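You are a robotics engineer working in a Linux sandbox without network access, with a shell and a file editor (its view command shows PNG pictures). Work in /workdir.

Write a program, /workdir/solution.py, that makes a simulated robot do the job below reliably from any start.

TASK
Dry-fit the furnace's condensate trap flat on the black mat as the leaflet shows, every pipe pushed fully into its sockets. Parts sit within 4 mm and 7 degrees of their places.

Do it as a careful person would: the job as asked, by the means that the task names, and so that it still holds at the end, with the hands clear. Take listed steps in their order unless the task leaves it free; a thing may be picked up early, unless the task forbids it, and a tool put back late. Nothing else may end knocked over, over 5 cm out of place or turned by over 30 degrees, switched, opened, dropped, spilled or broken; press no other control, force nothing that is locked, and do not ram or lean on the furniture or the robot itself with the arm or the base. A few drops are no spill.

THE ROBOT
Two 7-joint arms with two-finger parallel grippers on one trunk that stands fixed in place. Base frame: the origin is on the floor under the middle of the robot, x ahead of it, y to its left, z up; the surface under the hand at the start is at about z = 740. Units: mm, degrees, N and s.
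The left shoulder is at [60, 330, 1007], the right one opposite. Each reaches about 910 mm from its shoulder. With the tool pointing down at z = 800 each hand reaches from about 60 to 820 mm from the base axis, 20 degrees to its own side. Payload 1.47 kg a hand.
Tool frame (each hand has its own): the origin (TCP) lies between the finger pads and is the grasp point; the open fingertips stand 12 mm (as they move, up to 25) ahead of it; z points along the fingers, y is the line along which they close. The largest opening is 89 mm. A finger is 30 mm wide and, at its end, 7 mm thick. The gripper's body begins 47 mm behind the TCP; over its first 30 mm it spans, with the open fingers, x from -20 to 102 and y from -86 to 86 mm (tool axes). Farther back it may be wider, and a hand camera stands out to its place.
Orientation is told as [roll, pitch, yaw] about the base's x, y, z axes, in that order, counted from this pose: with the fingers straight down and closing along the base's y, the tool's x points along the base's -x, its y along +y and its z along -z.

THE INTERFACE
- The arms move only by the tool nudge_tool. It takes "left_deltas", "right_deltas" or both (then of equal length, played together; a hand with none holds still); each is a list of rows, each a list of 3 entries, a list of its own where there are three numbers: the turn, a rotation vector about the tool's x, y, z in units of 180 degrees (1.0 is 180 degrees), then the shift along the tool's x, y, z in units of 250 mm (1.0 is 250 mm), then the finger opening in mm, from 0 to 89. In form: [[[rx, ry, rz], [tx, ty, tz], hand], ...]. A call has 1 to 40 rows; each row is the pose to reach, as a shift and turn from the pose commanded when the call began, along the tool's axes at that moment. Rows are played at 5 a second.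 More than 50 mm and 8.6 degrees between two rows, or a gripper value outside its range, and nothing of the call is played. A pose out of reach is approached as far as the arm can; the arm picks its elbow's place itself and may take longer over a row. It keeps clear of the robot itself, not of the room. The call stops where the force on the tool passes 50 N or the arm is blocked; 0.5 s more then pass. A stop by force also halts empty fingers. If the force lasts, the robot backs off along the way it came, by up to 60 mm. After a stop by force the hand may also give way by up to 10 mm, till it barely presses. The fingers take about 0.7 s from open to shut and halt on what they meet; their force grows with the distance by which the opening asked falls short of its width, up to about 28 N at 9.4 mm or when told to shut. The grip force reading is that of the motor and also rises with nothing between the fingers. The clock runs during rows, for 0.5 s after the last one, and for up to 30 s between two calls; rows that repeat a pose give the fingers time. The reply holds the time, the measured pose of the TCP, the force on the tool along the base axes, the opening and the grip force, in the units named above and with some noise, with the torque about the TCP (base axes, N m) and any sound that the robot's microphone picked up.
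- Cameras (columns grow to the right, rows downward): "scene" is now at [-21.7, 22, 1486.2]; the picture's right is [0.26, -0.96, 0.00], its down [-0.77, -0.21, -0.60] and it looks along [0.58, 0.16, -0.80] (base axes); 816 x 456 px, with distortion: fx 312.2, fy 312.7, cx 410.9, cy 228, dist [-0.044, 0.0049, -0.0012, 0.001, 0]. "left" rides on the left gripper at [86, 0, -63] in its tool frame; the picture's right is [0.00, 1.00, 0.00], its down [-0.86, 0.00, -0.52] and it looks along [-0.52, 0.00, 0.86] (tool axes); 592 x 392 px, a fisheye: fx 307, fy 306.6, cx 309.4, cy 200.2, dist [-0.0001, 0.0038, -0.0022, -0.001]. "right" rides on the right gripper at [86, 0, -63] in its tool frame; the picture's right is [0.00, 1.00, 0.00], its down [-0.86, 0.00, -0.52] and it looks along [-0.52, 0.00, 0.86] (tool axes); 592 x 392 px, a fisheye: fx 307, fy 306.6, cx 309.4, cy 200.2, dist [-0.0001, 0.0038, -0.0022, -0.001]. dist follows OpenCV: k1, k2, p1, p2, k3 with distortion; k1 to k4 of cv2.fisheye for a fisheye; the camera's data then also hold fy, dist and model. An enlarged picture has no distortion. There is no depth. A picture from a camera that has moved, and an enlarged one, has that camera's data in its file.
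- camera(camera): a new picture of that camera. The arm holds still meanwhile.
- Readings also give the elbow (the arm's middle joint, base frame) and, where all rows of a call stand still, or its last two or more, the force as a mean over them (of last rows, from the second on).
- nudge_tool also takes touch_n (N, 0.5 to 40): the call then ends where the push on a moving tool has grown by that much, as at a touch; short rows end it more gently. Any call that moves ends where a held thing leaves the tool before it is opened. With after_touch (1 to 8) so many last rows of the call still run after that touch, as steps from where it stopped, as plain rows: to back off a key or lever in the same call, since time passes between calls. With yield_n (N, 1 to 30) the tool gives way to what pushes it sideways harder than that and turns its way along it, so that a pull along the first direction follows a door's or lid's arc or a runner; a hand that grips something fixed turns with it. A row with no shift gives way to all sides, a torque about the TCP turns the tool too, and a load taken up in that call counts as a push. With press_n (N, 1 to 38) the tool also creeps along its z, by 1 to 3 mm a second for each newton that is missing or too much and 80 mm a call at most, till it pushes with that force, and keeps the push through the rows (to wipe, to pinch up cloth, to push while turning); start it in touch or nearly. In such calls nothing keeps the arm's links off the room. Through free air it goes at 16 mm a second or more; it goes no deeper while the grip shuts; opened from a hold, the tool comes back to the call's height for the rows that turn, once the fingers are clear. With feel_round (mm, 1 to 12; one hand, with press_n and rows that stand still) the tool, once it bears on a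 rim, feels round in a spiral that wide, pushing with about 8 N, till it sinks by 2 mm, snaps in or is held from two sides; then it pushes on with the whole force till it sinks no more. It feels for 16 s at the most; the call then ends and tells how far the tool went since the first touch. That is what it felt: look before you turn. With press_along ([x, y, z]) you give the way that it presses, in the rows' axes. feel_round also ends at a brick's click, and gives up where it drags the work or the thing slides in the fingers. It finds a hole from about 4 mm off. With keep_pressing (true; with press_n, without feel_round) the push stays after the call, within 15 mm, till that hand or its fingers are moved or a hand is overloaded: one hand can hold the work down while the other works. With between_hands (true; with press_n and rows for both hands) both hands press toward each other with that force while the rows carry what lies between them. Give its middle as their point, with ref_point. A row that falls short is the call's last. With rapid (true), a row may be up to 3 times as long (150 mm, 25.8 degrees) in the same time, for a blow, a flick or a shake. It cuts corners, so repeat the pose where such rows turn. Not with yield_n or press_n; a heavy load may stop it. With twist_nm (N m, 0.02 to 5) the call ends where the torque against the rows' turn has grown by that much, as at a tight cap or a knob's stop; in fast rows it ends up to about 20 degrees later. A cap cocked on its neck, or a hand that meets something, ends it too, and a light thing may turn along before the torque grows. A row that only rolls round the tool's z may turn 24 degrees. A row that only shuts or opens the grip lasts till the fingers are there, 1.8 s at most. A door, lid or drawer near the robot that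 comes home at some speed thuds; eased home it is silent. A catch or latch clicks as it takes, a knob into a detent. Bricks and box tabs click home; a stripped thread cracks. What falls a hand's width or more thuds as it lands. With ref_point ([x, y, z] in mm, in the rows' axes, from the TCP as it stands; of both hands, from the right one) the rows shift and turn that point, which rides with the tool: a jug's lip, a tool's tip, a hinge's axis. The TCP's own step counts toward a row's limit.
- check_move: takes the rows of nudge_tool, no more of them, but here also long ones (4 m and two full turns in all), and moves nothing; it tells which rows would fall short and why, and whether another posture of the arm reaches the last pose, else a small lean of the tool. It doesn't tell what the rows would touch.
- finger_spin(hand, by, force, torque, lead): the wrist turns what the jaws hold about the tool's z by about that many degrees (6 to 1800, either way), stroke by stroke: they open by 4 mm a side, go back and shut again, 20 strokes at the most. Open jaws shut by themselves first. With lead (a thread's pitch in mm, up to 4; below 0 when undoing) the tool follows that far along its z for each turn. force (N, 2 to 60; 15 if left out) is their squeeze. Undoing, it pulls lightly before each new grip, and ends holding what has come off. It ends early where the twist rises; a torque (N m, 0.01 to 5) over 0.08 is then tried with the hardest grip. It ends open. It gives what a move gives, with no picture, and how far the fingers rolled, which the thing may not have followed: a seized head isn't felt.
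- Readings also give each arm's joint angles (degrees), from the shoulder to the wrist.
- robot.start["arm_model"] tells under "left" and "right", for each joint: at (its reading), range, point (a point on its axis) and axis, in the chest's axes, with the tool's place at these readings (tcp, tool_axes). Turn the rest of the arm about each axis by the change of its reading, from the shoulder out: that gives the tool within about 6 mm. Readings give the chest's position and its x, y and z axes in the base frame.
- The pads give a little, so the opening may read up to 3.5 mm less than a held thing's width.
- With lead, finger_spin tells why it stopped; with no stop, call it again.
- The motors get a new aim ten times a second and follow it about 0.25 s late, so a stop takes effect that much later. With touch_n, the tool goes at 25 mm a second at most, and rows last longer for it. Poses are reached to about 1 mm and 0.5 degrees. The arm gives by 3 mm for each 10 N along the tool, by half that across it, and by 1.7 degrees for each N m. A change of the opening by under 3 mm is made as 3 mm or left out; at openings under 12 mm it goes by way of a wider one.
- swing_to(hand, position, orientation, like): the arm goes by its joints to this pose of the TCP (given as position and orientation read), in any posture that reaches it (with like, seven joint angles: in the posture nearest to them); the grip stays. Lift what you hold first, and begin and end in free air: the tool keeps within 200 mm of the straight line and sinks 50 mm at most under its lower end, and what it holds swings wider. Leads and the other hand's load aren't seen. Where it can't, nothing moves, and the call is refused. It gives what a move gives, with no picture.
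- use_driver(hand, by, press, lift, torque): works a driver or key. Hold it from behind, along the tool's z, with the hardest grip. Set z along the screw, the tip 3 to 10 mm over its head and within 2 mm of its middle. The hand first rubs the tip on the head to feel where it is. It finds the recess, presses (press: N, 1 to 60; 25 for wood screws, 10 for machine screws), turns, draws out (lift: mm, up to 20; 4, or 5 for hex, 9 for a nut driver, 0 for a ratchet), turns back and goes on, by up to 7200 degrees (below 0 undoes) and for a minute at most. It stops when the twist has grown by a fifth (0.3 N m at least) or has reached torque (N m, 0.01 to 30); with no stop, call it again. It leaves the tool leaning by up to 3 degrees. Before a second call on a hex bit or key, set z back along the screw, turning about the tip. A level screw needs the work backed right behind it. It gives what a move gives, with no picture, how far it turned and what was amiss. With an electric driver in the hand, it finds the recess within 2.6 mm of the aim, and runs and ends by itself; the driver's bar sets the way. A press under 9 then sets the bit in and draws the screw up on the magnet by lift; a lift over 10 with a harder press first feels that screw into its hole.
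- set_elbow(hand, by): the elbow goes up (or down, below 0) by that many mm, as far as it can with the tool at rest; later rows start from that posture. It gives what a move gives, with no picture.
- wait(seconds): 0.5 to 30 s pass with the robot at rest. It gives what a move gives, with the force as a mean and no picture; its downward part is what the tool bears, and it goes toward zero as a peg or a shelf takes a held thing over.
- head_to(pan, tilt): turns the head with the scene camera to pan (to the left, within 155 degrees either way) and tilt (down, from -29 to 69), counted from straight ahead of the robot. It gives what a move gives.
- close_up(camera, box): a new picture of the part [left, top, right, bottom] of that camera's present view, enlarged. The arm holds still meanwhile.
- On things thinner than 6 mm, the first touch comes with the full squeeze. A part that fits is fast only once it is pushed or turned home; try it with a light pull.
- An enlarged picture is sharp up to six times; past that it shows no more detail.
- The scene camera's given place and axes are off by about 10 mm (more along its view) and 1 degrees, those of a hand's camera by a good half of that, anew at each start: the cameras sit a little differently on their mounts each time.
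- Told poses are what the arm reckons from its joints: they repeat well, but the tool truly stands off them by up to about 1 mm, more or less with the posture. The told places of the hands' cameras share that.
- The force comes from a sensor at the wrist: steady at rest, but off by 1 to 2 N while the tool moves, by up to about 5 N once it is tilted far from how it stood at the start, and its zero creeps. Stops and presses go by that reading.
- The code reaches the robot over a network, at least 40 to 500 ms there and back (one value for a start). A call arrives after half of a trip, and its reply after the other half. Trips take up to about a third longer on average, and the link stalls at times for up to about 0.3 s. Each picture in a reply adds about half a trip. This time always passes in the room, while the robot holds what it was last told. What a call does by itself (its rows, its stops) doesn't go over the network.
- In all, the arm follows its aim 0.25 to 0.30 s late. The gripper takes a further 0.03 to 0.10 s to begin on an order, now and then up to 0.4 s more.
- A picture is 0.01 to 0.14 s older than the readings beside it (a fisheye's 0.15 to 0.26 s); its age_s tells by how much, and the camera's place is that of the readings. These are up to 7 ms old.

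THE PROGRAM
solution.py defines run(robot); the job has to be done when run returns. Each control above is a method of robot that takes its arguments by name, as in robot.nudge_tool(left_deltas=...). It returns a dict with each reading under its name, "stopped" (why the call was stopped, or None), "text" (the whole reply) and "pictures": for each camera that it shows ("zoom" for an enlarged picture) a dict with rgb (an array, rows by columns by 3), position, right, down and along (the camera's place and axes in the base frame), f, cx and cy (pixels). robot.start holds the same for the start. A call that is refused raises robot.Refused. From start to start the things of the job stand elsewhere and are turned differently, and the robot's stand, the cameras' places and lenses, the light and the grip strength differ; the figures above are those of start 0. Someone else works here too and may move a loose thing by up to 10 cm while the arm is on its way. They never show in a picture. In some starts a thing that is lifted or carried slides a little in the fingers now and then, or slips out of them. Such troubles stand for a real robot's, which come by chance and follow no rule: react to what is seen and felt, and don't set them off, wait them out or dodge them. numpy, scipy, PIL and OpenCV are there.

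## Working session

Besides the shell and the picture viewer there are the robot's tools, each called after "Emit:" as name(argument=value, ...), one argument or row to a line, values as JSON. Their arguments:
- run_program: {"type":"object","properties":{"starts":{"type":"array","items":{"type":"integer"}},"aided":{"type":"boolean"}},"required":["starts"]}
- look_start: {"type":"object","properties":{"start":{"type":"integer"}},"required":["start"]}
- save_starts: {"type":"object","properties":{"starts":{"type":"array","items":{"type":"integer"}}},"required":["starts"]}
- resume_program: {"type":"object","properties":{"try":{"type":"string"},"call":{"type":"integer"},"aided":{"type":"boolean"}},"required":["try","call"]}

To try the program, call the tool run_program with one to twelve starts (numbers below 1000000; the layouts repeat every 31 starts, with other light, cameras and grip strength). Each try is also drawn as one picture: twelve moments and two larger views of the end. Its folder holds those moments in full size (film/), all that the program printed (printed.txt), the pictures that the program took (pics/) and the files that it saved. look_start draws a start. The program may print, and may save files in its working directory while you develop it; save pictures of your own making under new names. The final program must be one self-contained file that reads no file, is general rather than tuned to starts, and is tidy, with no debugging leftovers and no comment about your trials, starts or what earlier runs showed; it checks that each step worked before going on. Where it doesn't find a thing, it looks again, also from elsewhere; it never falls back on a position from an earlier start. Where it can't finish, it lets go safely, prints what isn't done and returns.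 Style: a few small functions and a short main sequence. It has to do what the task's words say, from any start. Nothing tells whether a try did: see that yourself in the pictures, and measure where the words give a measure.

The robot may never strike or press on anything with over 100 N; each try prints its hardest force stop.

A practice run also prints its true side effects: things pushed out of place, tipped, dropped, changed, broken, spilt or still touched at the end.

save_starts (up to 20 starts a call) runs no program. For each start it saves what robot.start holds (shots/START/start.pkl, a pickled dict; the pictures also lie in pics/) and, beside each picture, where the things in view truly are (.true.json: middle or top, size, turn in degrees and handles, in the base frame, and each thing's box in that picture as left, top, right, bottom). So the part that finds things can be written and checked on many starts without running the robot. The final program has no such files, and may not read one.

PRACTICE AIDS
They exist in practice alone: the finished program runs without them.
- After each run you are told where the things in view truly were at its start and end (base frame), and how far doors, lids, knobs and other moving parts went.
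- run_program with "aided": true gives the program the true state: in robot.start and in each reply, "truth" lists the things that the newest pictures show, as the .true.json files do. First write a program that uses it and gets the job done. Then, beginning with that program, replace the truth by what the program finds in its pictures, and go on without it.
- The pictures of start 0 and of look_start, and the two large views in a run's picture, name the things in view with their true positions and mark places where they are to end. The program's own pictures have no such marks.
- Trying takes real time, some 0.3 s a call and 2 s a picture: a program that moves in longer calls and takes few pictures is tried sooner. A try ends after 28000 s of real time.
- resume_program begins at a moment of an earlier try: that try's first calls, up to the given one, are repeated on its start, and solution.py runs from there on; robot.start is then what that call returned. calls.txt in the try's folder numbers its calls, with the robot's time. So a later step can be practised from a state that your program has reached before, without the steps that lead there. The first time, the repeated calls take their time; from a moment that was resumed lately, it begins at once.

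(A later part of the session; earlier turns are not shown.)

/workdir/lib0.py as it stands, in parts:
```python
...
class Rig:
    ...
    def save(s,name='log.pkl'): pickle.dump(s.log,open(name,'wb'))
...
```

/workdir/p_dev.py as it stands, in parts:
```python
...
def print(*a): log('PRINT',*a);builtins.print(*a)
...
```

```bash
cd /workdir && cat p_job.py
```

```text
# ---------------------------------------------------------------- moving about and looking

CLEAR_Z = 812.0
CLOSE_UP, SWEEP, OVERVIEW = 180.0, 270.0, 340.0
SURVEY = [((580, 430, 1120), 90, -20), ((580, 230, 1120), 90, -20), ((560, 280, 1080), 0, -15),
          ((580, 370, 1080), -90, -12), ((580, 90, 1120), -90, -20)]


class Cell:
    """The robot's hands, and what is known of the table, the loose parts and the trap."""

    def __init__(self, robot):
        readings = dict(robot.start)
        self.hands = [Hand(robot, readings, name) for name in ("left", "right")]
        self.table = None
        self.trap = None
        self.loose = []
        self.laid = {}  # the part of each step, once it lies in its seat or in front of it
        self.todo = list(STEPS)
        self.threaded = None  # the step whose fitting has just had its pipe drawn into it
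        self.headings = cycle((0, 90, -90))  # each sweep looks from another side

    def hand_for(self, spot):
        return self.hands[int(spot[1] < 0)]

    def partner(self, hand):
        return self.hands[hand is self.hands[0]]

    def others(self, part):
        return [other for other in [*self.laid.values(), *self.loose] if other is not part]

    def nearest(self, part, reach):
        """The loose part of the same kind that lies nearest to this one, if there is one within reach."""
        def distance(other):
            return np.linalg.norm(other.pose[:2] - part.pose[:2])

        return min((other for other in self.loose if other.kind == part.kind and distance(other) < reach),
                   key=distance, default=None)

    def missing(self):
        """The kinds of part that are still needed and have not been seen."""
        needed = Counter(step.kind for step in STEPS if step not in self.laid)
        return needed - Counter(part.kind for part in self.loose)

    def note(self, views):
        """Bring the list of loose parts up to date with these pictures."""
        laid = list(self.laid.values())
        kept = disjoint([part for part in self.loose if not any(view.holds(part, 30) for view in views)], laid)
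        seen = [part for view in views for part in detect(view, laid) if self.table.on_mat(part) > 4]
        self.loose = kept + disjoint(seen, laid + kept)

    def forget(self, step):
        """Take a step, and those that build on it, as not done."""
        self.laid.pop(step, None)
        self.todo = [other for other in STEPS if other == step or other in self.todo]
        for other in STEPS:
            if host_of(other) == step:
                self.forget(other)


def rise(hand):
    if hand.pose()[2] < CLEAR_Z - 6:
        hand.move(raised(hand.pose(), CLEAR_Z - hand.pose()[2]), step=25)


def travel(cell, hand, goal, **options):
    """Go to a pose above the parts, round the leaflet if it is in the way."""
    rise(hand)
    start = hand.pose()
    for limit in (np.inf, *range(800, 399, -50)):
        path = [start, *(np.r_[min(pose[0], limit), pose[1:]] for pose in (start, goal)), goal]
        if all(cell.table.headroom(pose) > 4 for pose in hand.between(*path[1:3], 20)[:-1]):
            break
    stops = [pose for before, pose in zip(path, path[1:]) if not np.array_equal(before, pose)]
    hand.move(*stops or [goal], **options)


def beside(cell, hand, pose):
    """A pose to this hand's side of another, where it can turn without touching the other hand."""
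    poses = [pose + (back, 120 * hand.side, 30, 0, 0) for back in (0, -40)]
    return min(poses, key=lambda pose: cell.table.strain(hand, pose))


def withdraw(cell, hand):
    rise(hand)
    if np.linalg.norm(hand.read("position") - cell.partner(hand).read("position")) < 340:
        hand.move(beside(cell, hand, hand.pose()))


def park(cell, hand):
    if np.linalg.norm(hand.read("position") - hand.rest[:3]) > 20:
        withdraw(cell, hand)
        travel(cell, hand, hand.rest)
        hand.unwind()


def lower(hand, pose, short=3):
    """Come down on a pose from above, slowly enough to stop at a touch, which may come this much early."""
    hand.move(pose, touch_n=12)
    left = hand.read("position")[2] - pose[2]
    if left > short:
        hand.misses.append(pose)
        raise Trouble(f"the {hand.name} hand met something on its way down")
    hand.trim(raised(pose, left * (left > 3)))


def take(cell, hand, pose, width):
    travel(cell, hand, raised(pose, LIFT), opening=min(width + 12, 89))
    lower(hand, pose)
    hand.source = pose
    hand.set_opening(width - 12)
    if not hand.holds(width):
        raise Trouble(f"the {hand.name} hand did not get a grip")


def release(hand):
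    hand.set_opening(min(hand.read("opening") + 13, 89))


def look(cell, hand, spot, heading, height=CLOSE_UP, aside=25.0, swings=range(-165, 181, 15)):
    """A picture of a spot, from the camera's heading or the nearest to it that the arm can manage."""
    def option(swing, lean, pull):
        eye = spot + aside * unit(heading + swing) + pull * unit(bearing(hand.shoulder[:2] - spot))
        pose = camera_pose(np.r_[eye, AXIS_Z + height], heading + swing, lean)
        return abs(swing) / 3 + abs(lean + 15) + 1.5 * pull + cell.table.strain(hand, pose), pose

    cost, pose = min((option(*choice) for choice in product(swings, (-15, -5, -25), (0, 35, 70))),
                     key=lambda way: way[0])
    if np.isinf(cost):
        raise Trouble(f"the {hand.name} hand cannot get a view")
    park(cell, cell.partner(hand))
    travel(cell, hand, pose, settle=5, opening=89)
    return hand.picture()


def overview(hand):
    views = []
    for (x, y, z), heading, lean in SURVEY:
        hand.move(camera_pose((x, y * hand.side, z), heading * hand.side, lean), settle=5, opening=89)
        views.append(hand.picture())
    hand.move(hand.rest)
    hand.unwind()
    return views


def survey(cell):
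    """Map the table and the parts, and find how each hand's camera sits."""
    for hand in cell.hands:
        hand.unwind()
        hand.move(hand.rest)
    views = {hand: overview(hand) for hand in cell.hands}
    for hand in cell.hands:
        hand.mounting = calibrate(views[hand])
    every = [view for own in views.values() for view in own]
    cell.table = Table(every)
    cell.note(every)
    if not cell.loose:
        raise Trouble("no part is to be seen")
    for hand in cell.hands:
        mark = min(cell.loose, key=lambda part: np.linalg.norm(part.pose[:2] - (500, 250 * hand.side)))
        views[hand] += [look(cell, hand, mark.pose[:2], heading) for heading in (90, 0, -90)]
        hand.mounting = calibrate(views[hand])
    sweep(cell)


def examine(cell, hand, part, heading):
    """The part as it lies now, seen from close by."""
    for swing in (0, 90, -90):
        cell.note([look(cell, hand, part.pose[:2], heading + swing)])
        if seen := cell.nearest(part, 40):
            if seen.pitch:
                raise Trouble(f"the {part.kind} does not lie flat")
            return orient_cap(cell, hand, seen) if part.kind == "cap" else seen
        cell.note([look(cell, hand, part.pose[:2], heading + swing, OVERVIEW)])
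        if not cell.nearest(part, 250):
            break
        part = cell.nearest(part, 250)
    raise Trouble(f"the {part.kind} is not where it was")


def orient_cap(cell, hand, cap):
    """The cap's outline is much the same either way round, so look into one of its ends."""
    view = look(cell, hand, cap.pose[:2], cap.pose[2], 160, aside=125, swings=(0, 180, 20, -20, 160, 200))
    seen = refine(view, cap, cell.others(cap))
    mouth_faces_camera = (view.eye[:2] - cap.pose[:2]) @ unit(cap.pose[2]) < 0
    if faces_open_end(view, seen) != mouth_faces_camera:
        cap.pose[2] += 180
    return cap


# ---------------------------------------------------------------- fetching

def confirm(cell, hand, part, pose):
    """A last look, from just above the grip, that a part still lies where it was seen."""
    travel(cell, hand, raised(pose, LIFT), opening=89, settle=5)
    seen = refine(hand.picture(), part, cell.others(part))
    if seen.support < 0.5 or np.linalg.norm(seen.pose[:2] - part.pose[:2]) > 10:
        for step in [step for step, laid in cell.laid.items() if laid is part and not part.fitted]:
            cell.forget(step)
        raise Trouble(f"the {part.kind} has moved")


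def carry(cell, part, way):
    hand = way.hand
    park(cell, cell.partner(hand))
    stops = detour(cell.table, way, cell.table.room(cell.others(part))), raised(way.place, LIFT)
    if not part.pitch:
        confirm(cell, hand, part, way.pick)
    take(cell, hand, way.pick, way.width)
    hand.move(raised(way.pick, LIFT), step=20)
    for stop in stops:
        travel(cell, hand, stop, step=35)
    lower(hand, raised(way.place, 0.5), short=12)
    if not hand.holds(way.width):
        raise Trouble(f"the {part.kind} slipped out")
    part.pose, part.pitch = way.goal.copy(), 0
    release(hand)
    hand.move(raised(way.place, LIFT), step=25)


def shove(cell, part):
    """Push a part that leaves the fingers no room out into the open; failing that, dare nearer to the leaflet."""
    table, room = cell.table, cell.table.room(cell.others(part))
    body = np.vstack(part.pieces())[:, :2]

    def stroke(hand, way, side):
        rear = body.mean(0) + (np.min((body - body.mean(0)) @ unit(way)) - 22) * unit(way)
        start, end = (low_pose(rear + reach * unit(way), AXIS_Z, way + side, 0, 0) for reach in (0, 55))
        after = [body + reach * unit(way) for reach in (10, 25, 45)]
        free = room(finger_points(start, 0)).min() > 2 and table.read(table.from_edge, after[-1]).min() > 30
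        gain = sum(min(room(points).min(), 30) for points in after) if free else -np.inf
        return table.strain(hand, start) + table.strain(hand, end) + 5 * (side % 180 == 0) - 3 * gain, hand, start, end

    strokes = (stroke(*choice) for choice in product(cell.hands, range(0, 360, 15), range(0, 360, 90)))
    cost, hand, start, end = min(strokes, key=lambda way: way[0])
    if np.isinf(cost):
        table.keep_off(max(table.margin / 2, 7))
        raise Trouble(f"no way to move the {part.kind}")
    park(cell, cell.partner(hand))
    travel(cell, hand, raised(start, LIFT), opening=0)
    lower(hand, start)
    hand.move(end, step=4)
    part.pose[:2] += 0.8 * (end - start)[:2]


def lay_flat(cell, spot):
    """Look closely at a spot, and lay flat the part that is tipped up there."""
    for _ in range(6):
        cell.note([look(cell, cell.hand_for(spot), spot, 0)])
        part = next((part for part in cell.loose if part.pitch and np.linalg.norm(part.pose[:2] - spot) < 60), None)
        if not part:
            return
        if way := righting(cell.table, cell.hands, part, cell.table.room(cell.others(part))):
            carry(cell, part, way)
            park(cell, way.hand)
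        else:
            shove(cell, part)
        spot = part.pose[:2]


def sweep(cell):
    """Look at the mat spot by spot, as far as the arms reach, till no part is missing."""
    table, heading = cell.table, next(cell.headings)
    spots = grid(np.array([table.near_edge + 60, -600]), (3, 9), 150).swapaxes(0, 1).reshape(-1, 2)[::-1]
    for spot in spots[table.read(table.from_edge, spots) > 0]:
        if cell.missing():
            with suppress(Trouble):
                cell.note([look(cell, cell.hand_for(spot), spot, heading, SWEEP)])


def search(cell):
    """Look over the whole mat again, and see that every loose part lies flat."""
    for hand in cell.hands:
        park(cell, hand)
    cell.note([view for hand in cell.hands for view in overview(hand)])
    sweep(cell)
    for spot in [part.pose[:2] for part in cell.loose if part.pitch]:
        lay_flat(cell, spot)


def route(cell, part, goals):
    """How to carry the part: to a goal if possible, else to a stop on the way to one."""
    table, room = cell.table, cell.table.room(cell.others(part))
    stops = (stop for goal in goals[:1]
             for stop in islice(free_poses(table, part, room, (part.pose[:2] + 2 * goal[:2]) / 3), 300)
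             if carries(table, cell.hands, part.at(stop), goal, room))
    return next((way for pose in chain(goals, stops) for way in carries(table, cell.hands, part, pose, room)), None)


def bring(cell, part, goals):
    """Lay the part at one of these poses."""
    for _ in range(5):
        way = route(cell, part, goals)
        part = examine(cell, way.hand if way else cell.hand_for(part.pose), part, way.pick[3] if way else 0)
        if way := route(cell, part, goals):
            carry(cell, part, way)
            if any(way.goal is goal for goal in goals):
                return part
        else:
            shove(cell, part)
    raise Trouble(f"the {part.kind} did not get to its place")


def lane(trap, step):
    """Points that cover the space which a step needs for its part and the fingers."""
    rear = ends(step)[0] - STAGING_GAP - 30
    front = np.subtract(step.backstop, step.place[:2]) @ unit(step.push) + 55
    points = grid(np.array([rear, -55]), (int((front - rear) / 5), 23), 5).reshape(-1, 2)
    return transform(line_of(seated(trap, step), step), points)


def in_the_way(cell, step):
    points = lane(cell.trap, step)
    return [part for part in cell.loose if cell.table.room([part])(points).min() < 2]


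def set_aside(cell, part):
    """Lay a part where none of the steps needs the space."""
    lanes = np.vstack([lane(cell.trap, step) for step in STEPS])
    room = cell.table.room(cell.others(part))
    poses = (pose for pose in free_poses(cell.table, part, room, part.pose[:2])
             if np.linalg.norm(lanes - pose[:2], axis=1).min() > 75)
    bring(cell, part, list(islice(poses, 20)))


def stage(cell, step, gap):
    """Clear the step's lane and lay its part there, this far in front of its seat."""
    goal = seated(cell.trap, step, gap).pose
    if all(part.kind != step.kind for part in cell.loose):
        search(cell)
    for _ in range(8):
        blocking = in_the_way(cell, step)
        stock = [part for part in cell.loose if part.kind == step.kind]
        if not stock:
            raise Trouble(f"the {step.kind} is not to be seen")
        part = min(stock, key=lambda part: (part.support < 0.8, part not in blocking,
                                            np.linalg.norm(part.pose[:2] - goal[:2])))
        blocking = [other for other in blocking if other is not part]
        if not blocking:
            return bring(cell, part, [goal])
        set_aside(cell, blocking[0])
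    raise Trouble(f"no room for the {step.kind}")


# ---------------------------------------------------------------- measuring the trap

SAG_LOOK = 1.0  # how much deeper an open pipe seems to sit, since its end sags


def trap_motion(cell, view):
    """How the joined parts have moved as a whole: a little, or else to anywhere in the picture."""
    joined, staged = ([part for part in cell.laid.values() if part.fitted == state] for state in (True, False))
    near = fit(view, joined, staged, wide=True)
    if near.support > 0.3:
        return near.motion
    shape = [transform(invert(cell.trap), piece) for part in joined for piece in part.pieces()]
    for pose in matches(top_view(view), shape, np.arange(0, 360, 6)) if len(joined) > 1 else ():
        rough = compose(pose, invert(cell.trap))
        far = fit(view, [part.at(compose(rough, part.pose)) for part in joined], wide=True)
        if far.support > 0.7:
            return compose(far.motion, rough)
    return np.zeros(3)


def built_on(cell, step):
    return any(host_of(other) == step for other in cell.laid)


def enclosed(cell, step):
    """Whether the step's part is a pipe that has a fitting at its other end too."""
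    return is_pipe(step) and built_on(cell, step)


def anchor_of(step):
    """The fitting from which the step's pipe, or the pipe that takes its fitting, sets out."""
    host = host_of(step) or step
    return host_of(host) if is_pipe(host) else host


def anchored(cell, step):
    """The trap's frame, shifted to where the step's anchor was seen."""
    anchor = anchor_of(step)
    return cell.trap + (cell.laid[anchor].pose - seated(cell.trap, anchor).pose) * (1, 1, 0)


def locate(cell, view, step, reach):
    """A step's part in a picture: where it last lay, or up to so far out along the line of its socket."""
    trap, others = anchored(cell, step), [part for other, part in cell.laid.items() if other != step]
    gaps = [0] if enclosed(cell, step) else range(0, reach + 1, 7)
    pitches = KINDS[step.kind].pitches[:1 if cell.laid[step].fitted else None]
    part = max(*(refine(view, replace(cell.laid[step], pitch=pitch), others, not is_pipe(step)) for pitch in pitches),
               *(refine(view, seated(trap, step, gap), others) for gap in gaps), key=lambda part: part.merit)
    if enclosed(cell, step):
        part.pose[:2] += offset(trap, step, part)[0] * unit(trap[2] + step.push)
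    part.fitted = offset(trap, step, part)[0] < SOCKET_DEPTH - 4
    return part


def best_frame(cell, steps):
    """The pose of the trap that suits the parts of these steps best."""
    def misfit(trap):
        return np.ravel([offset(trap, step, cell.laid[step]) * (1, 1, 0.5) for step in steps])

    return least_squares(misfit, cell.trap, loss="soft_l1").x


def measure(cell, view, current=None):
    """Find the trap as a whole, then each of its parts that is in view."""
    motion = trap_motion(cell, view)
    cell.trap = compose(motion, cell.trap)
    cell.laid = {step: cell.laid[step].at(compose(motion, cell.laid[step].pose)) for step in STEPS if step in cell.laid}
    for step, last in list(cell.laid.items()):
        if view.slant(last.pose[:2]) < 38 and view.shows(last.pose[:2]):
            part = locate(cell, view, step, 42 if step == current else 14)
            if part.support > 0.5 and (np.abs(offset(cell.trap, step, part)) < (48, 25, 15)).all():
                cell.laid[step] = part
            elif is_gone(view, last) or view.holds(last, 38) and not built_on(cell, step):
                cell.forget(step)
                raise Trouble(f"the {step.kind} was not where it had been")
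    settled = [step for step, part in cell.laid.items() if part.fitted and step != current and not enclosed(cell, step)]
    cell.trap = best_frame(cell, settled or STEPS[:1])
    cell.note([view])


def inspect_trap(cell, hand, heading, current=None):
    measure(cell, look(cell, hand, transform(cell.trap, TRAP_MIDDLE), heading, OVERVIEW), current)


def inspect_joint(cell, joint):
    """Look with the pusher's camera; how far the step's part is out of its seat, aside and turned."""
    step = joint.step
    rear = ends(step)[0] - STAGING_GAP
    front = np.linalg.norm(np.subtract(step.place, anchor_of(step).place)[:2]) + 25
    middle, height = on_line(cell.trap, step, (rear + front) / 2), max(CLOSE_UP, 1.15 * (front - rear))
    measure(cell, look(cell, joint.pusher, middle, joint.heading(cell.trap), height), step)
    return offset(anchored(cell, step), step, cell.laid[step])


def faults(cell):
    """Look at the whole trap; for the tee and for each run's last part, how much setting it right would gain."""
    inspect_trap(cell, cell.hands[0], 0)
    steps = [step for step in STEPS if not enclosed(cell, step)]
    by_tee = frame_of(cell.laid[STEPS[0]], STEPS[0])
    gains = {STEPS[0]: max(np.hypot(*offset(by_tee, step, cell.laid[step])[:2]) for step in steps) - 1}
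    for end in RUN_ENDS:
        line = invert(line_of(seated(cell.trap, end), end))
        shifts = [transform(line, [cell.laid[step].pose[:2], seated(cell.trap, step).pose[:2]]) for step in steps]
        along = [seen[0] - place[0] for seen, place in shifts if abs(place[1]) < 1]
        out, aside, spin = offset(cell.trap, end, cell.laid[end])
        gains[end] = max(np.ptp(along), *np.abs(along), out + SAG_LOOK * is_pipe(end), abs(aside), abs(spin) / 2)
    return gains


# ---------------------------------------------------------------- joining

SQUEEZE_N = 2.5
DRAW = 10.0
BACK_OFF = 14.0


def glide(hand, goal):
    """Slide what the hand holds a short way, in which nothing should resist it."""
    start = hand.pose()
    hand.move(goal, step=1.5, settle=1)
    if np.linalg.norm(hand.read("position") - goal[:3]) > 3.5:
        hand.move(start, step=3)
        raise Trouble(f"what the {hand.name} hand holds has caught")


def set_down(cell, joint, part, goal, lift=0.0):
    """Grip a fitting and shift it to a pose nearby, raised a little on the way."""
    hand = joint.pusher
    take(cell, hand, joint.grip(part), 2 * FITTING_R)
    hand.move(raised(joint.grip(part), lift))
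    glide(hand, raised(joint.grip(goal), lift))
    hand.move(joint.grip(goal), settle=2)
    hand.trim(joint.grip(goal))
    release(hand)


def thread(cell, joint):
    """Start a fitting on its pipe: stand it at the sagging end, then lift the pipe and draw it in."""
    step, hand, host = joint.step, joint.pusher, host_of(joint.step)
    fitting, pipe = cell.laid[step], cell.laid[host]
    line = frame_of(pipe, host)
    confirm(cell, hand, fitting, joint.grip(fitting))
    cell.laid[step], cell.threaded = seated(line, step, SOCKET_DEPTH + 1), None
    set_down(cell, joint, fitting, cell.laid[step], lift=3)
    take(cell, hand, joint.pinch(pipe), 2 * PIPE_R)
    level = joint.pinch(pipe, level=True)
    hand.move(level, settle=2)
    hand.trim(level)
    glide(hand, shifted(level, -DRAW * unit(line[2] + step.push)))
    cell.threaded = step
    release(hand)


def back_up(cell, joint):
    """Set the holder's fingers behind the far end of the run; they stand apart at the tee's open socket."""
    hand, clear = joint.holder, joint.backing(cell.trap, BACK_OFF)
    opening = 14 if joint.step.backstop == STEPS[1].backstop else 0
    travel(cell, hand, beside(cell, hand, raised(clear, LIFT)), opening=opening)
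    hand.move(raised(clear, LIFT), settle=2)
    lower(hand, clear)
    hand.move(joint.backing(cell.trap, 2), step=3, settle=2)


def aim(cell, joint, trap, gap):
    """The pusher's pose that holds its part at the socket's height, this far in front of the seat."""
    part = cell.laid[joint.step]
    return raised(joint.grip(part.at(seated(trap, joint.step, gap).pose)), AXIS_Z - part.height())


def enter(cell, joint):
    """Bring a pipe's end into its socket."""
    step, host = joint.step, host_of(joint.step)
    mouth = on_line(cell.trap, step, ends(step)[1] - SOCKET_DEPTH)
    seen = transform(compose(frame_of(cell.laid[host], host), invert(cell.trap)), mouth)
    start, goal = (aim(cell, joint, cell.trap + np.r_[seen - mouth, 0], gap) for gap in (STAGING_GAP - 3, 10))
    joint.pusher.move(start, step=4, settle=2)
    joint.pusher.trim(start)
    glide(joint.pusher, goal)


def squeeze(joint, way):
    """Press the run together with the holder, till the pusher feels it."""
    unloaded = joint.pusher.read("wrist_force")[:2]
    for _ in range(8):
        joint.holder.shift(np.r_[-2 * way, 0], settle=2)
        if (unloaded - joint.pusher.read("wrist_force")[:2]) @ way > SQUEEZE_N:
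            return


def push_home(cell, joint):
    """Grip the step's part and slide it to the stop, while the other hand backs the trap."""
    step, pusher, holder, part = joint.step, joint.pusher, joint.holder, cell.laid[joint.step]
    if not part.fitted:
        confirm(cell, pusher, part, joint.grip(part))
    take(cell, pusher, joint.grip(part), 2 * KINDS[step.kind].radius)
    back_up(cell, joint)
    cell.threaded = None
    if is_pipe(step) and not part.fitted:
        enter(cell, joint)
    glide(pusher, aim(cell, joint, cell.trap, 0))
    pusher.trim(aim(cell, joint, cell.trap, 0))
    squeeze(joint, unit(cell.trap[2] + step.push))
    holder.move(joint.backing(cell.trap, BACK_OFF), step=3, settle=2)
    release(pusher)
    cell.laid[step] = seated(cell.trap, step)
    park(cell, holder)


def lay_first(cell, step):
    """Lay the grey tee where the trap is to be built."""
    cell.trap = building_site(cell.table, cell.hands)
    tee = examine(cell, cell.hands[0], stage(cell, step, 0), 90)
    if (np.abs(offset(cell.trap, step, tee)) > (6, 8, 3)).any():
        raise Trouble("the grey tee did not stay where it was laid")
    cell.loose.remove(tee)
    cell.trap = frame_of(tee, step)
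    cell.laid[step] = seated(cell.trap, step)


def join(cell, step):
    """Fit a step's part, if it is not in yet, and see that it sits."""
    joint = plan_joint(cell.table, cell.hands, cell.trap, step)
    if step not in cell.laid:
        if not is_pipe(step):
            join(cell, host_of(step))
        cell.laid[step] = stage(cell, step, STAGING_GAP)
        cell.loose.remove(cell.laid[step])
    for _ in range(8):
        gap, _, spin = inspect_joint(cell, joint)
        if gap < 2.2 and abs(spin) < 5:
            return
        if cell.laid[step].pitch:
            cell.forget(step)
            raise Trouble(f"the {step.kind} has tipped")
        if is_pipe(step) or gap < SOCKET_DEPTH - 2.5 + DRAW * (cell.threaded == step):
            push_home(cell, joint)
        else:
            thread(cell, joint)
        inspect_trap(cell, joint.pusher, joint.heading(cell.trap), step)
    if not cell.laid[step].fitted:
        cell.forget(step)
    raise Trouble(f"the {step.kind} does not go fully home")


def true_up(cell):
    """Set the tee straight, or push a run together again, for as long as that is worth it."""
    for _ in range(10):
        step, gain = max(faults(cell).items(), key=lambda entry: entry[1])
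        if gain < 2:
            return
        joint = plan_joint(cell.table, cell.hands, cell.trap, step if host_of(step) else STEPS[1])._replace(step=step)
        inspect_joint(cell, joint)
        if host_of(step):
            push_home(cell, joint)
        else:
            set_down(cell, joint, cell.laid[step], seated(cell.trap, step))
    if max(faults(cell).values()) > 4:
        raise Trouble("not every part sits true")


def let_go(cell):
    """Put back whatever is carried, open both hands and take them away."""
    for hand in cell.hands:
        if hand.read("gripper_force") > 8 and hand.read("opening") > 20 and hand.pose()[2] > hand.source[2] + 8:
            travel(cell, hand, raised(hand.source, LIFT), step=35)
            hand.move(hand.source, touch_n=6)
        if 0 < hand.opening < 89:
            release(hand)
    for hand in cell.hands:
        park(cell, hand)


def build(cell):
    """Do the steps that are left, in the leaflet's order."""
    while cell.todo:
        step = cell.todo[0]
        (join if host_of(step) else lay_first)(cell, step)
        cell.todo.remove(step)
        cell.table.keep_off(SIDE_MARGIN)
    true_up(cell)


def run(robot):
    cell = Cell(robot)
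    for _ in range(20):
        try:
            if cell.table:
                let_go(cell)
                search(cell)
            else:
                survey(cell)
            build(cell)
            break
        except (Trouble, robot.Refused) as trouble:
            setback = str(trouble)
    else:
        print(f"Not done: {setback}. Still to fit: {', '.join(step.kind for step in cell.todo) or 'nothing'}.")
    with suppress(Trouble, robot.Refused):
        let_go(cell)
```

```bash
cd /workdir && ls runs | grep 037; ls runs/037*178* ; cat tmp/t37.py | head -80; for d in runs/037*; do echo "== $d"; cat $d/printed.txt | head -20; done
```

```text
037_start115
037_start149
037_start156
037_start161
037_start163
037_start165
037_start168
037_start171
037_start178
037_start182
037_start53
037_start61
calls.txt
film
film.png
pics
printed.txt
solution.py
exec(open('/workdir/tmp/s22.py').read().split("if __name__")[0])
# order as reported: G L E S E M W M S barb S cap S adapter ; x y yaw
D={53:"546 56 91,464 45 91,392 -41 1,382 -4 180,392 34 -89,444 -50 -89,507 -59 -89,569 -48 -90,546 93 -180,507 -131 91,593 47 -89,616 48 -89,507 -96 -179,545 127 -179",
149:"593 52 91,511 41 -89,439 30 -89,430 -8 180,439 -45 0,618 -50 -89,555 -62 -88,492 -54 -88,593 90 178,557 -134 111,641 43 -89,665 44 -89,556 -99 -177,594 124 -1",
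61:"518 53 91,436 41 -89,365 -45 0,355 -7 180,364 30 -89,543 -52 90,479 -62 -89,417 -53 -88,480 -100 -179,480 -135 83,565 44 91,588 45 -89,518 92 2,517 126 86",
115:"533 62 92,452 50 -89,382 -37 2,371 0 -179,380 38 -87,435 -45 -88,497 -53 -88,559 -41 -88,533 99 -179,499 -126 -10,581 54 -88,604 54 -88,498 -90 1,532 133 74",
156:"550 54 92,469 41 -88,397 28 -86,390 -10 -176,401 -47 3,579 -49 92,516 -62 -87,454 -55 -87,549 92 1,519 -134 76,598 46 92,621 47 -88,518 -99 -178,548 125 92",
161:"548 52 91,466 41 -89,394 30 -90,384 -7 179,393 -45 1,572 -51 -90,508 -62 -89,446 -53 -88,548 89 0,509 -134 92,595 42 -89,618 43 -89,509 -99 -179,548 123 88",
163:"550 49 91,469 37 -89,397 -49 1,387 -12 -180,396 26 -89,575 -54 -89,513 -65 -89,450 -57 -88,550 88 -179,515 -138 101,598 41 -88,621 41 -88,514 -102 -178,549 122 90",
165:"538 55 92,456 42 -88,386 -45 2,585 47 -88,384 30 -88,439 -52 -88,501 -60 -88,563 -48 -88,537 93 0,503 -132 66,376 -8 -178,608 48 -88,502 -97 -179,538 128 78",
168:"549 58 90,467 48 -90,395 38 -90,385 1 180,394 -37 -1,573 -47 89,509 -56 -90,447 -46 -90,550 96 179,509 -129 -95,596 48 -90,619 48 -90,509 -94 180,550 130 86",
171:"519 55 91,437 45 -89,365 33 -88,356 -5 1,366 -42 1,419 -50 -89,481 -58 -89,544 -47 91,482 -96 -179,483 -131 95,566 47 -88,590 48 -88,518 94 0,518 128 91",
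178:"545 57 90,463 48 -91,392 -36 0,382 1 -179,391 39 -90,444 -46 -90,506 -56 -90,568 -46 90,546 95 180,503 -129 30,592 47 -90,616 47 -90,505 -94 14,545 129 88",
182:"546 60 91,464 48 -88,392 -39 1,383 -2 180,392 36 -88,570 -44 -89,507 -55 -89,445 -47 -88,545 99 1,510 -127 101,593 52 -89,616 52 -89,508 -92 -178,544 133 88"}
K=['grey tee','long pipe','elbow','short pipe','elbow','medium pipe','white tee','medium pipe','short pipe','barb','short pipe','cap','short pipe','adapter']
MID={'grey tee':(9.7,0),'white tee':(9.7,0),'elbow':(9.7,9.7),'barb':(12,0),'adapter':(10.5,0)}
for k,s in D.items():
    T=[(n,np.array(x.split(),float)) for n,x in zip(K,s.split(','))]
    g=T[0][1];tg=np.r_[g[:2]-9.7*unit(g[2]),g[2]-90]
    want=lambda tr,st:transform(seated(tr,st).pose,MID.get(st.kind,(0,0)))
    got=[min((t for n,t in T if n==st.kind),key=lambda t:np.linalg.norm(t[:2]-want(tg,st))) for st in STEPS]
    f=lambda tr:np.array([t[:2]-want(tr,st) for t,st in zip(got,STEPS)])
    b=least_squares(lambda tr:f(tr).ravel(),tg).x
    e=np.linalg.norm(f(b),axis=1);eg=np.linalg.norm(f(tg),axis=1)
    ang=[]
    for t,st in zip(got,STEPS):
        if st.kind in('barb','adapter'): continue
        a=t[2]+90*(is_pipe(st) or st.kind=='cap')-seated(b,st).pose[2];ang.append((abs((a+90)%180-90),STEPS.index(st)))
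    print(k,'best fit %.1f (step %d)  tee frame %.1f (step %d)  worst turn %.0f (step %d)'%(e.max(),e.argmax(),eg.max(),eg.argmax(),*max(ang)))
== runs/037_start115
== runs/037_start149
== runs/037_start156
== runs/037_start161
== runs/037_start163
== runs/037_start165
== runs/037_start168
== runs/037_start171
== runs/037_start178
== runs/037_start182
== runs/037_start53
== runs/037_start61
```

```bash
cd /workdir; cat tmp/final.py
```

```text
"""final.py RUN...: the finished trap measured in the last left-hand pictures of unaided runs"""
exec(open('/workdir/tmp/s22.py').read().split("if __name__")[0])
for name in sys.argv[1:]:
    d='/workdir/runs/'+name
    fs,M,V,T=surveyed(d)
    f=[f for f in fs if 'left' in f.split('/')[-1]][-1];v=load(f,M[0])
    shape=[piece for s in STEPS for piece in seated(np.zeros(3),s).pieces()]
    best=None
    for pose in matches(top_view(v),shape,np.arange(-30,31,3)):
        r=fit(v,[seated(pose,s) for s in STEPS],wide=True)
        if best is None or r.support>best[0]: best=(r.support,compose(r.motion,pose))
    if best is None: print(name,'no trap');continue
    c=Cell.__new__(Cell);c.table=T;c.trap=best[1];c.laid={s:seated(c.trap,s) for s in STEPS};c.loose=[];c.todo=[]
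    try: measure(c,v);measure(c,v)
    except Trouble as t: print(name,t);continue
    steps=[s for s in STEPS if not enclosed(c,s)]
    e=np.array([offset(c.trap,s,c.laid[s]) for s in steps]);g=frame_of(c.laid[STEPS[0]],STEPS[0]);eg=np.array([offset(g,s,c.laid[s]) for s in steps])
    print(name,f.split('/')[-1],'trap',c.trap,'best %.1f mm %.1f deg | G-frame %.1f mm %.1f deg | min support %.2f |'%(np.hypot(*e.T[:2]).max(),abs(e[:,2]).max(),np.hypot(*eg.T[:2]).max(),abs(eg[:,2]).max(),min(c.laid[s].support for s in steps)),' '.join('%d:%.1f,%.1f,%.0f'%(STEPS.index(s),*x) for s,x in zip(steps,e)),flush=True)
```

```bash
cd /workdir && md5sum solution.py runs/037_start178/solution.py && ls runs/037_start178/film && ls runs/037_start178/pics | tail -6 && OMP_NUM_THREADS=1 timeout 200 python tmp/t37.py; OMP_NUM_THREADS=1 timeout 300 python tmp/final.py 037_start178
```

```text
6fda0ec260c3bd5befa14bee21159b62  solution.py
6fda0ec260c3bd5befa14bee21159b62  runs/037_start178/solution.py
00_0s.png
01_45s.png
02_169s.png
03_272s.png
04_378s.png
05_556s.png
06_773s.png
07_1066s.png
08_1385s.png
09_1708s.png
10_1996s.png
11_2228s.png
982_right.json
982_right.png
984_right.json
984_right.png
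986_right.json
986_right.png
53 best fit 1.3 (step 12)  tee frame 2.3 (step 13)  worst turn 1 (step 9)
149 best fit 2.1 (step 11)  tee frame 2.5 (step 11)  worst turn 3 (step 9)
61 best fit 2.6 (step 11)  tee frame 2.2 (step 11)  worst turn 1 (step 8)
115 best fit 1.0 (step 13)  tee frame 1.5 (step 11)  worst turn 1 (step 2)
156 best fit 1.5 (step 8)  tee frame 3.4 (step 8)  worst turn 2 (step 9)
161 best fit 1.8 (step 4)  tee frame 2.4 (step 4)  worst turn 2 (step 3)
163 best fit 2.0 (step 11)  tee frame 2.2 (step 11)  worst turn 1 (step 3)
165 best fit 3.3 (step 11)  tee frame 3.3 (step 11)  worst turn 2 (step 9)
168 best fit 2.0 (step 8)  tee frame 2.4 (step 8)  worst turn 1 (step 9)
171 best fit 1.4 (step 11)  tee frame 2.2 (step 11)  worst turn 1 (step 9)
178 best fit 2.1 (step 13)  tee frame 2.0 (step 13)  worst turn 14 (step 7)
182 best fit 2.4 (step 11)  tee frame 2.7 (step 4)  worst turn 1 (step 3)
037_start178 1041_left.json trap [545.6  47.9  -0.4] best 1.1 mm 2.4 deg | G-frame 1.7 mm 2.4 deg | min support 0.86 | 0:0.3,-0.2,-0 2:0.2,0.7,-0 4:0.4,-0.6,1 6:0.9,-0.2,0 8:0.2,-0.6,0 11:0.2,-0.1,2 12:-0.1,0.6,1 13:0.5,0.9,-2
```

```bash
cd /workdir && python - <<'E'
from PIL import Image
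im=Image.open('runs/037_start178/pics/1041_left.png');print(im.size)
im.resize((im.width*3,im.height*3),Image.LANCZOS).crop((400,150,1400,1000)).save('tmp/e178.png')
E
```

```text
(592, 392)
```

View /workdir/tmp/e178.png

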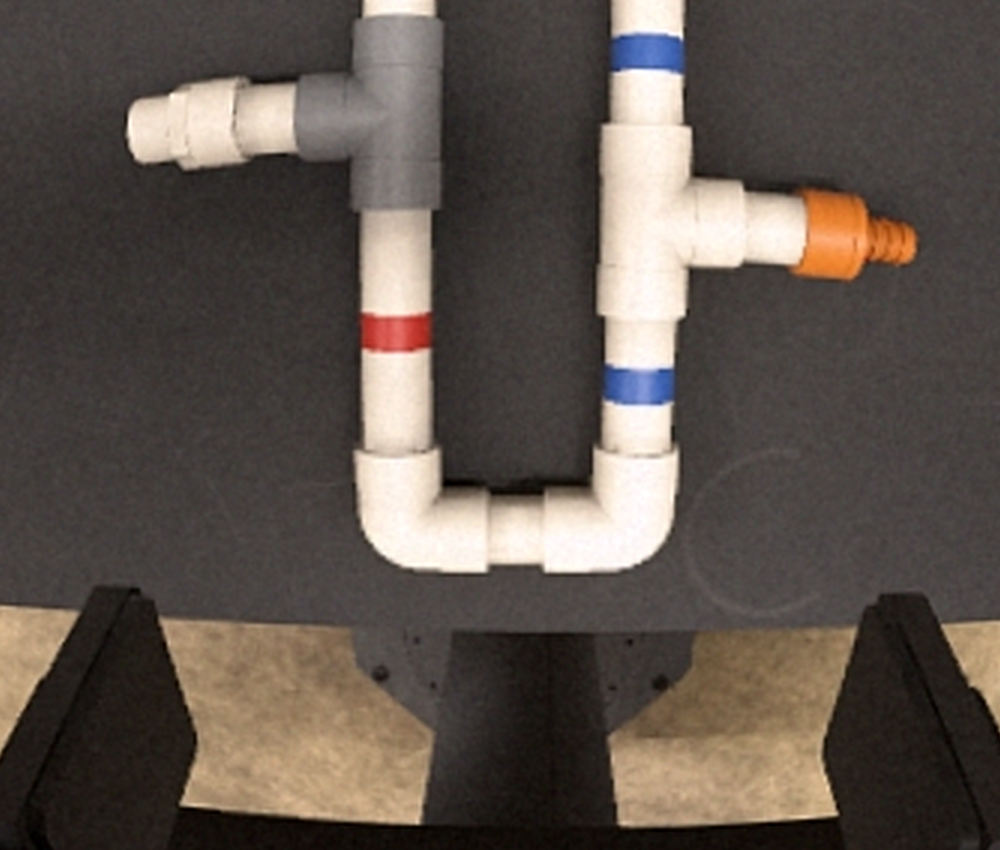

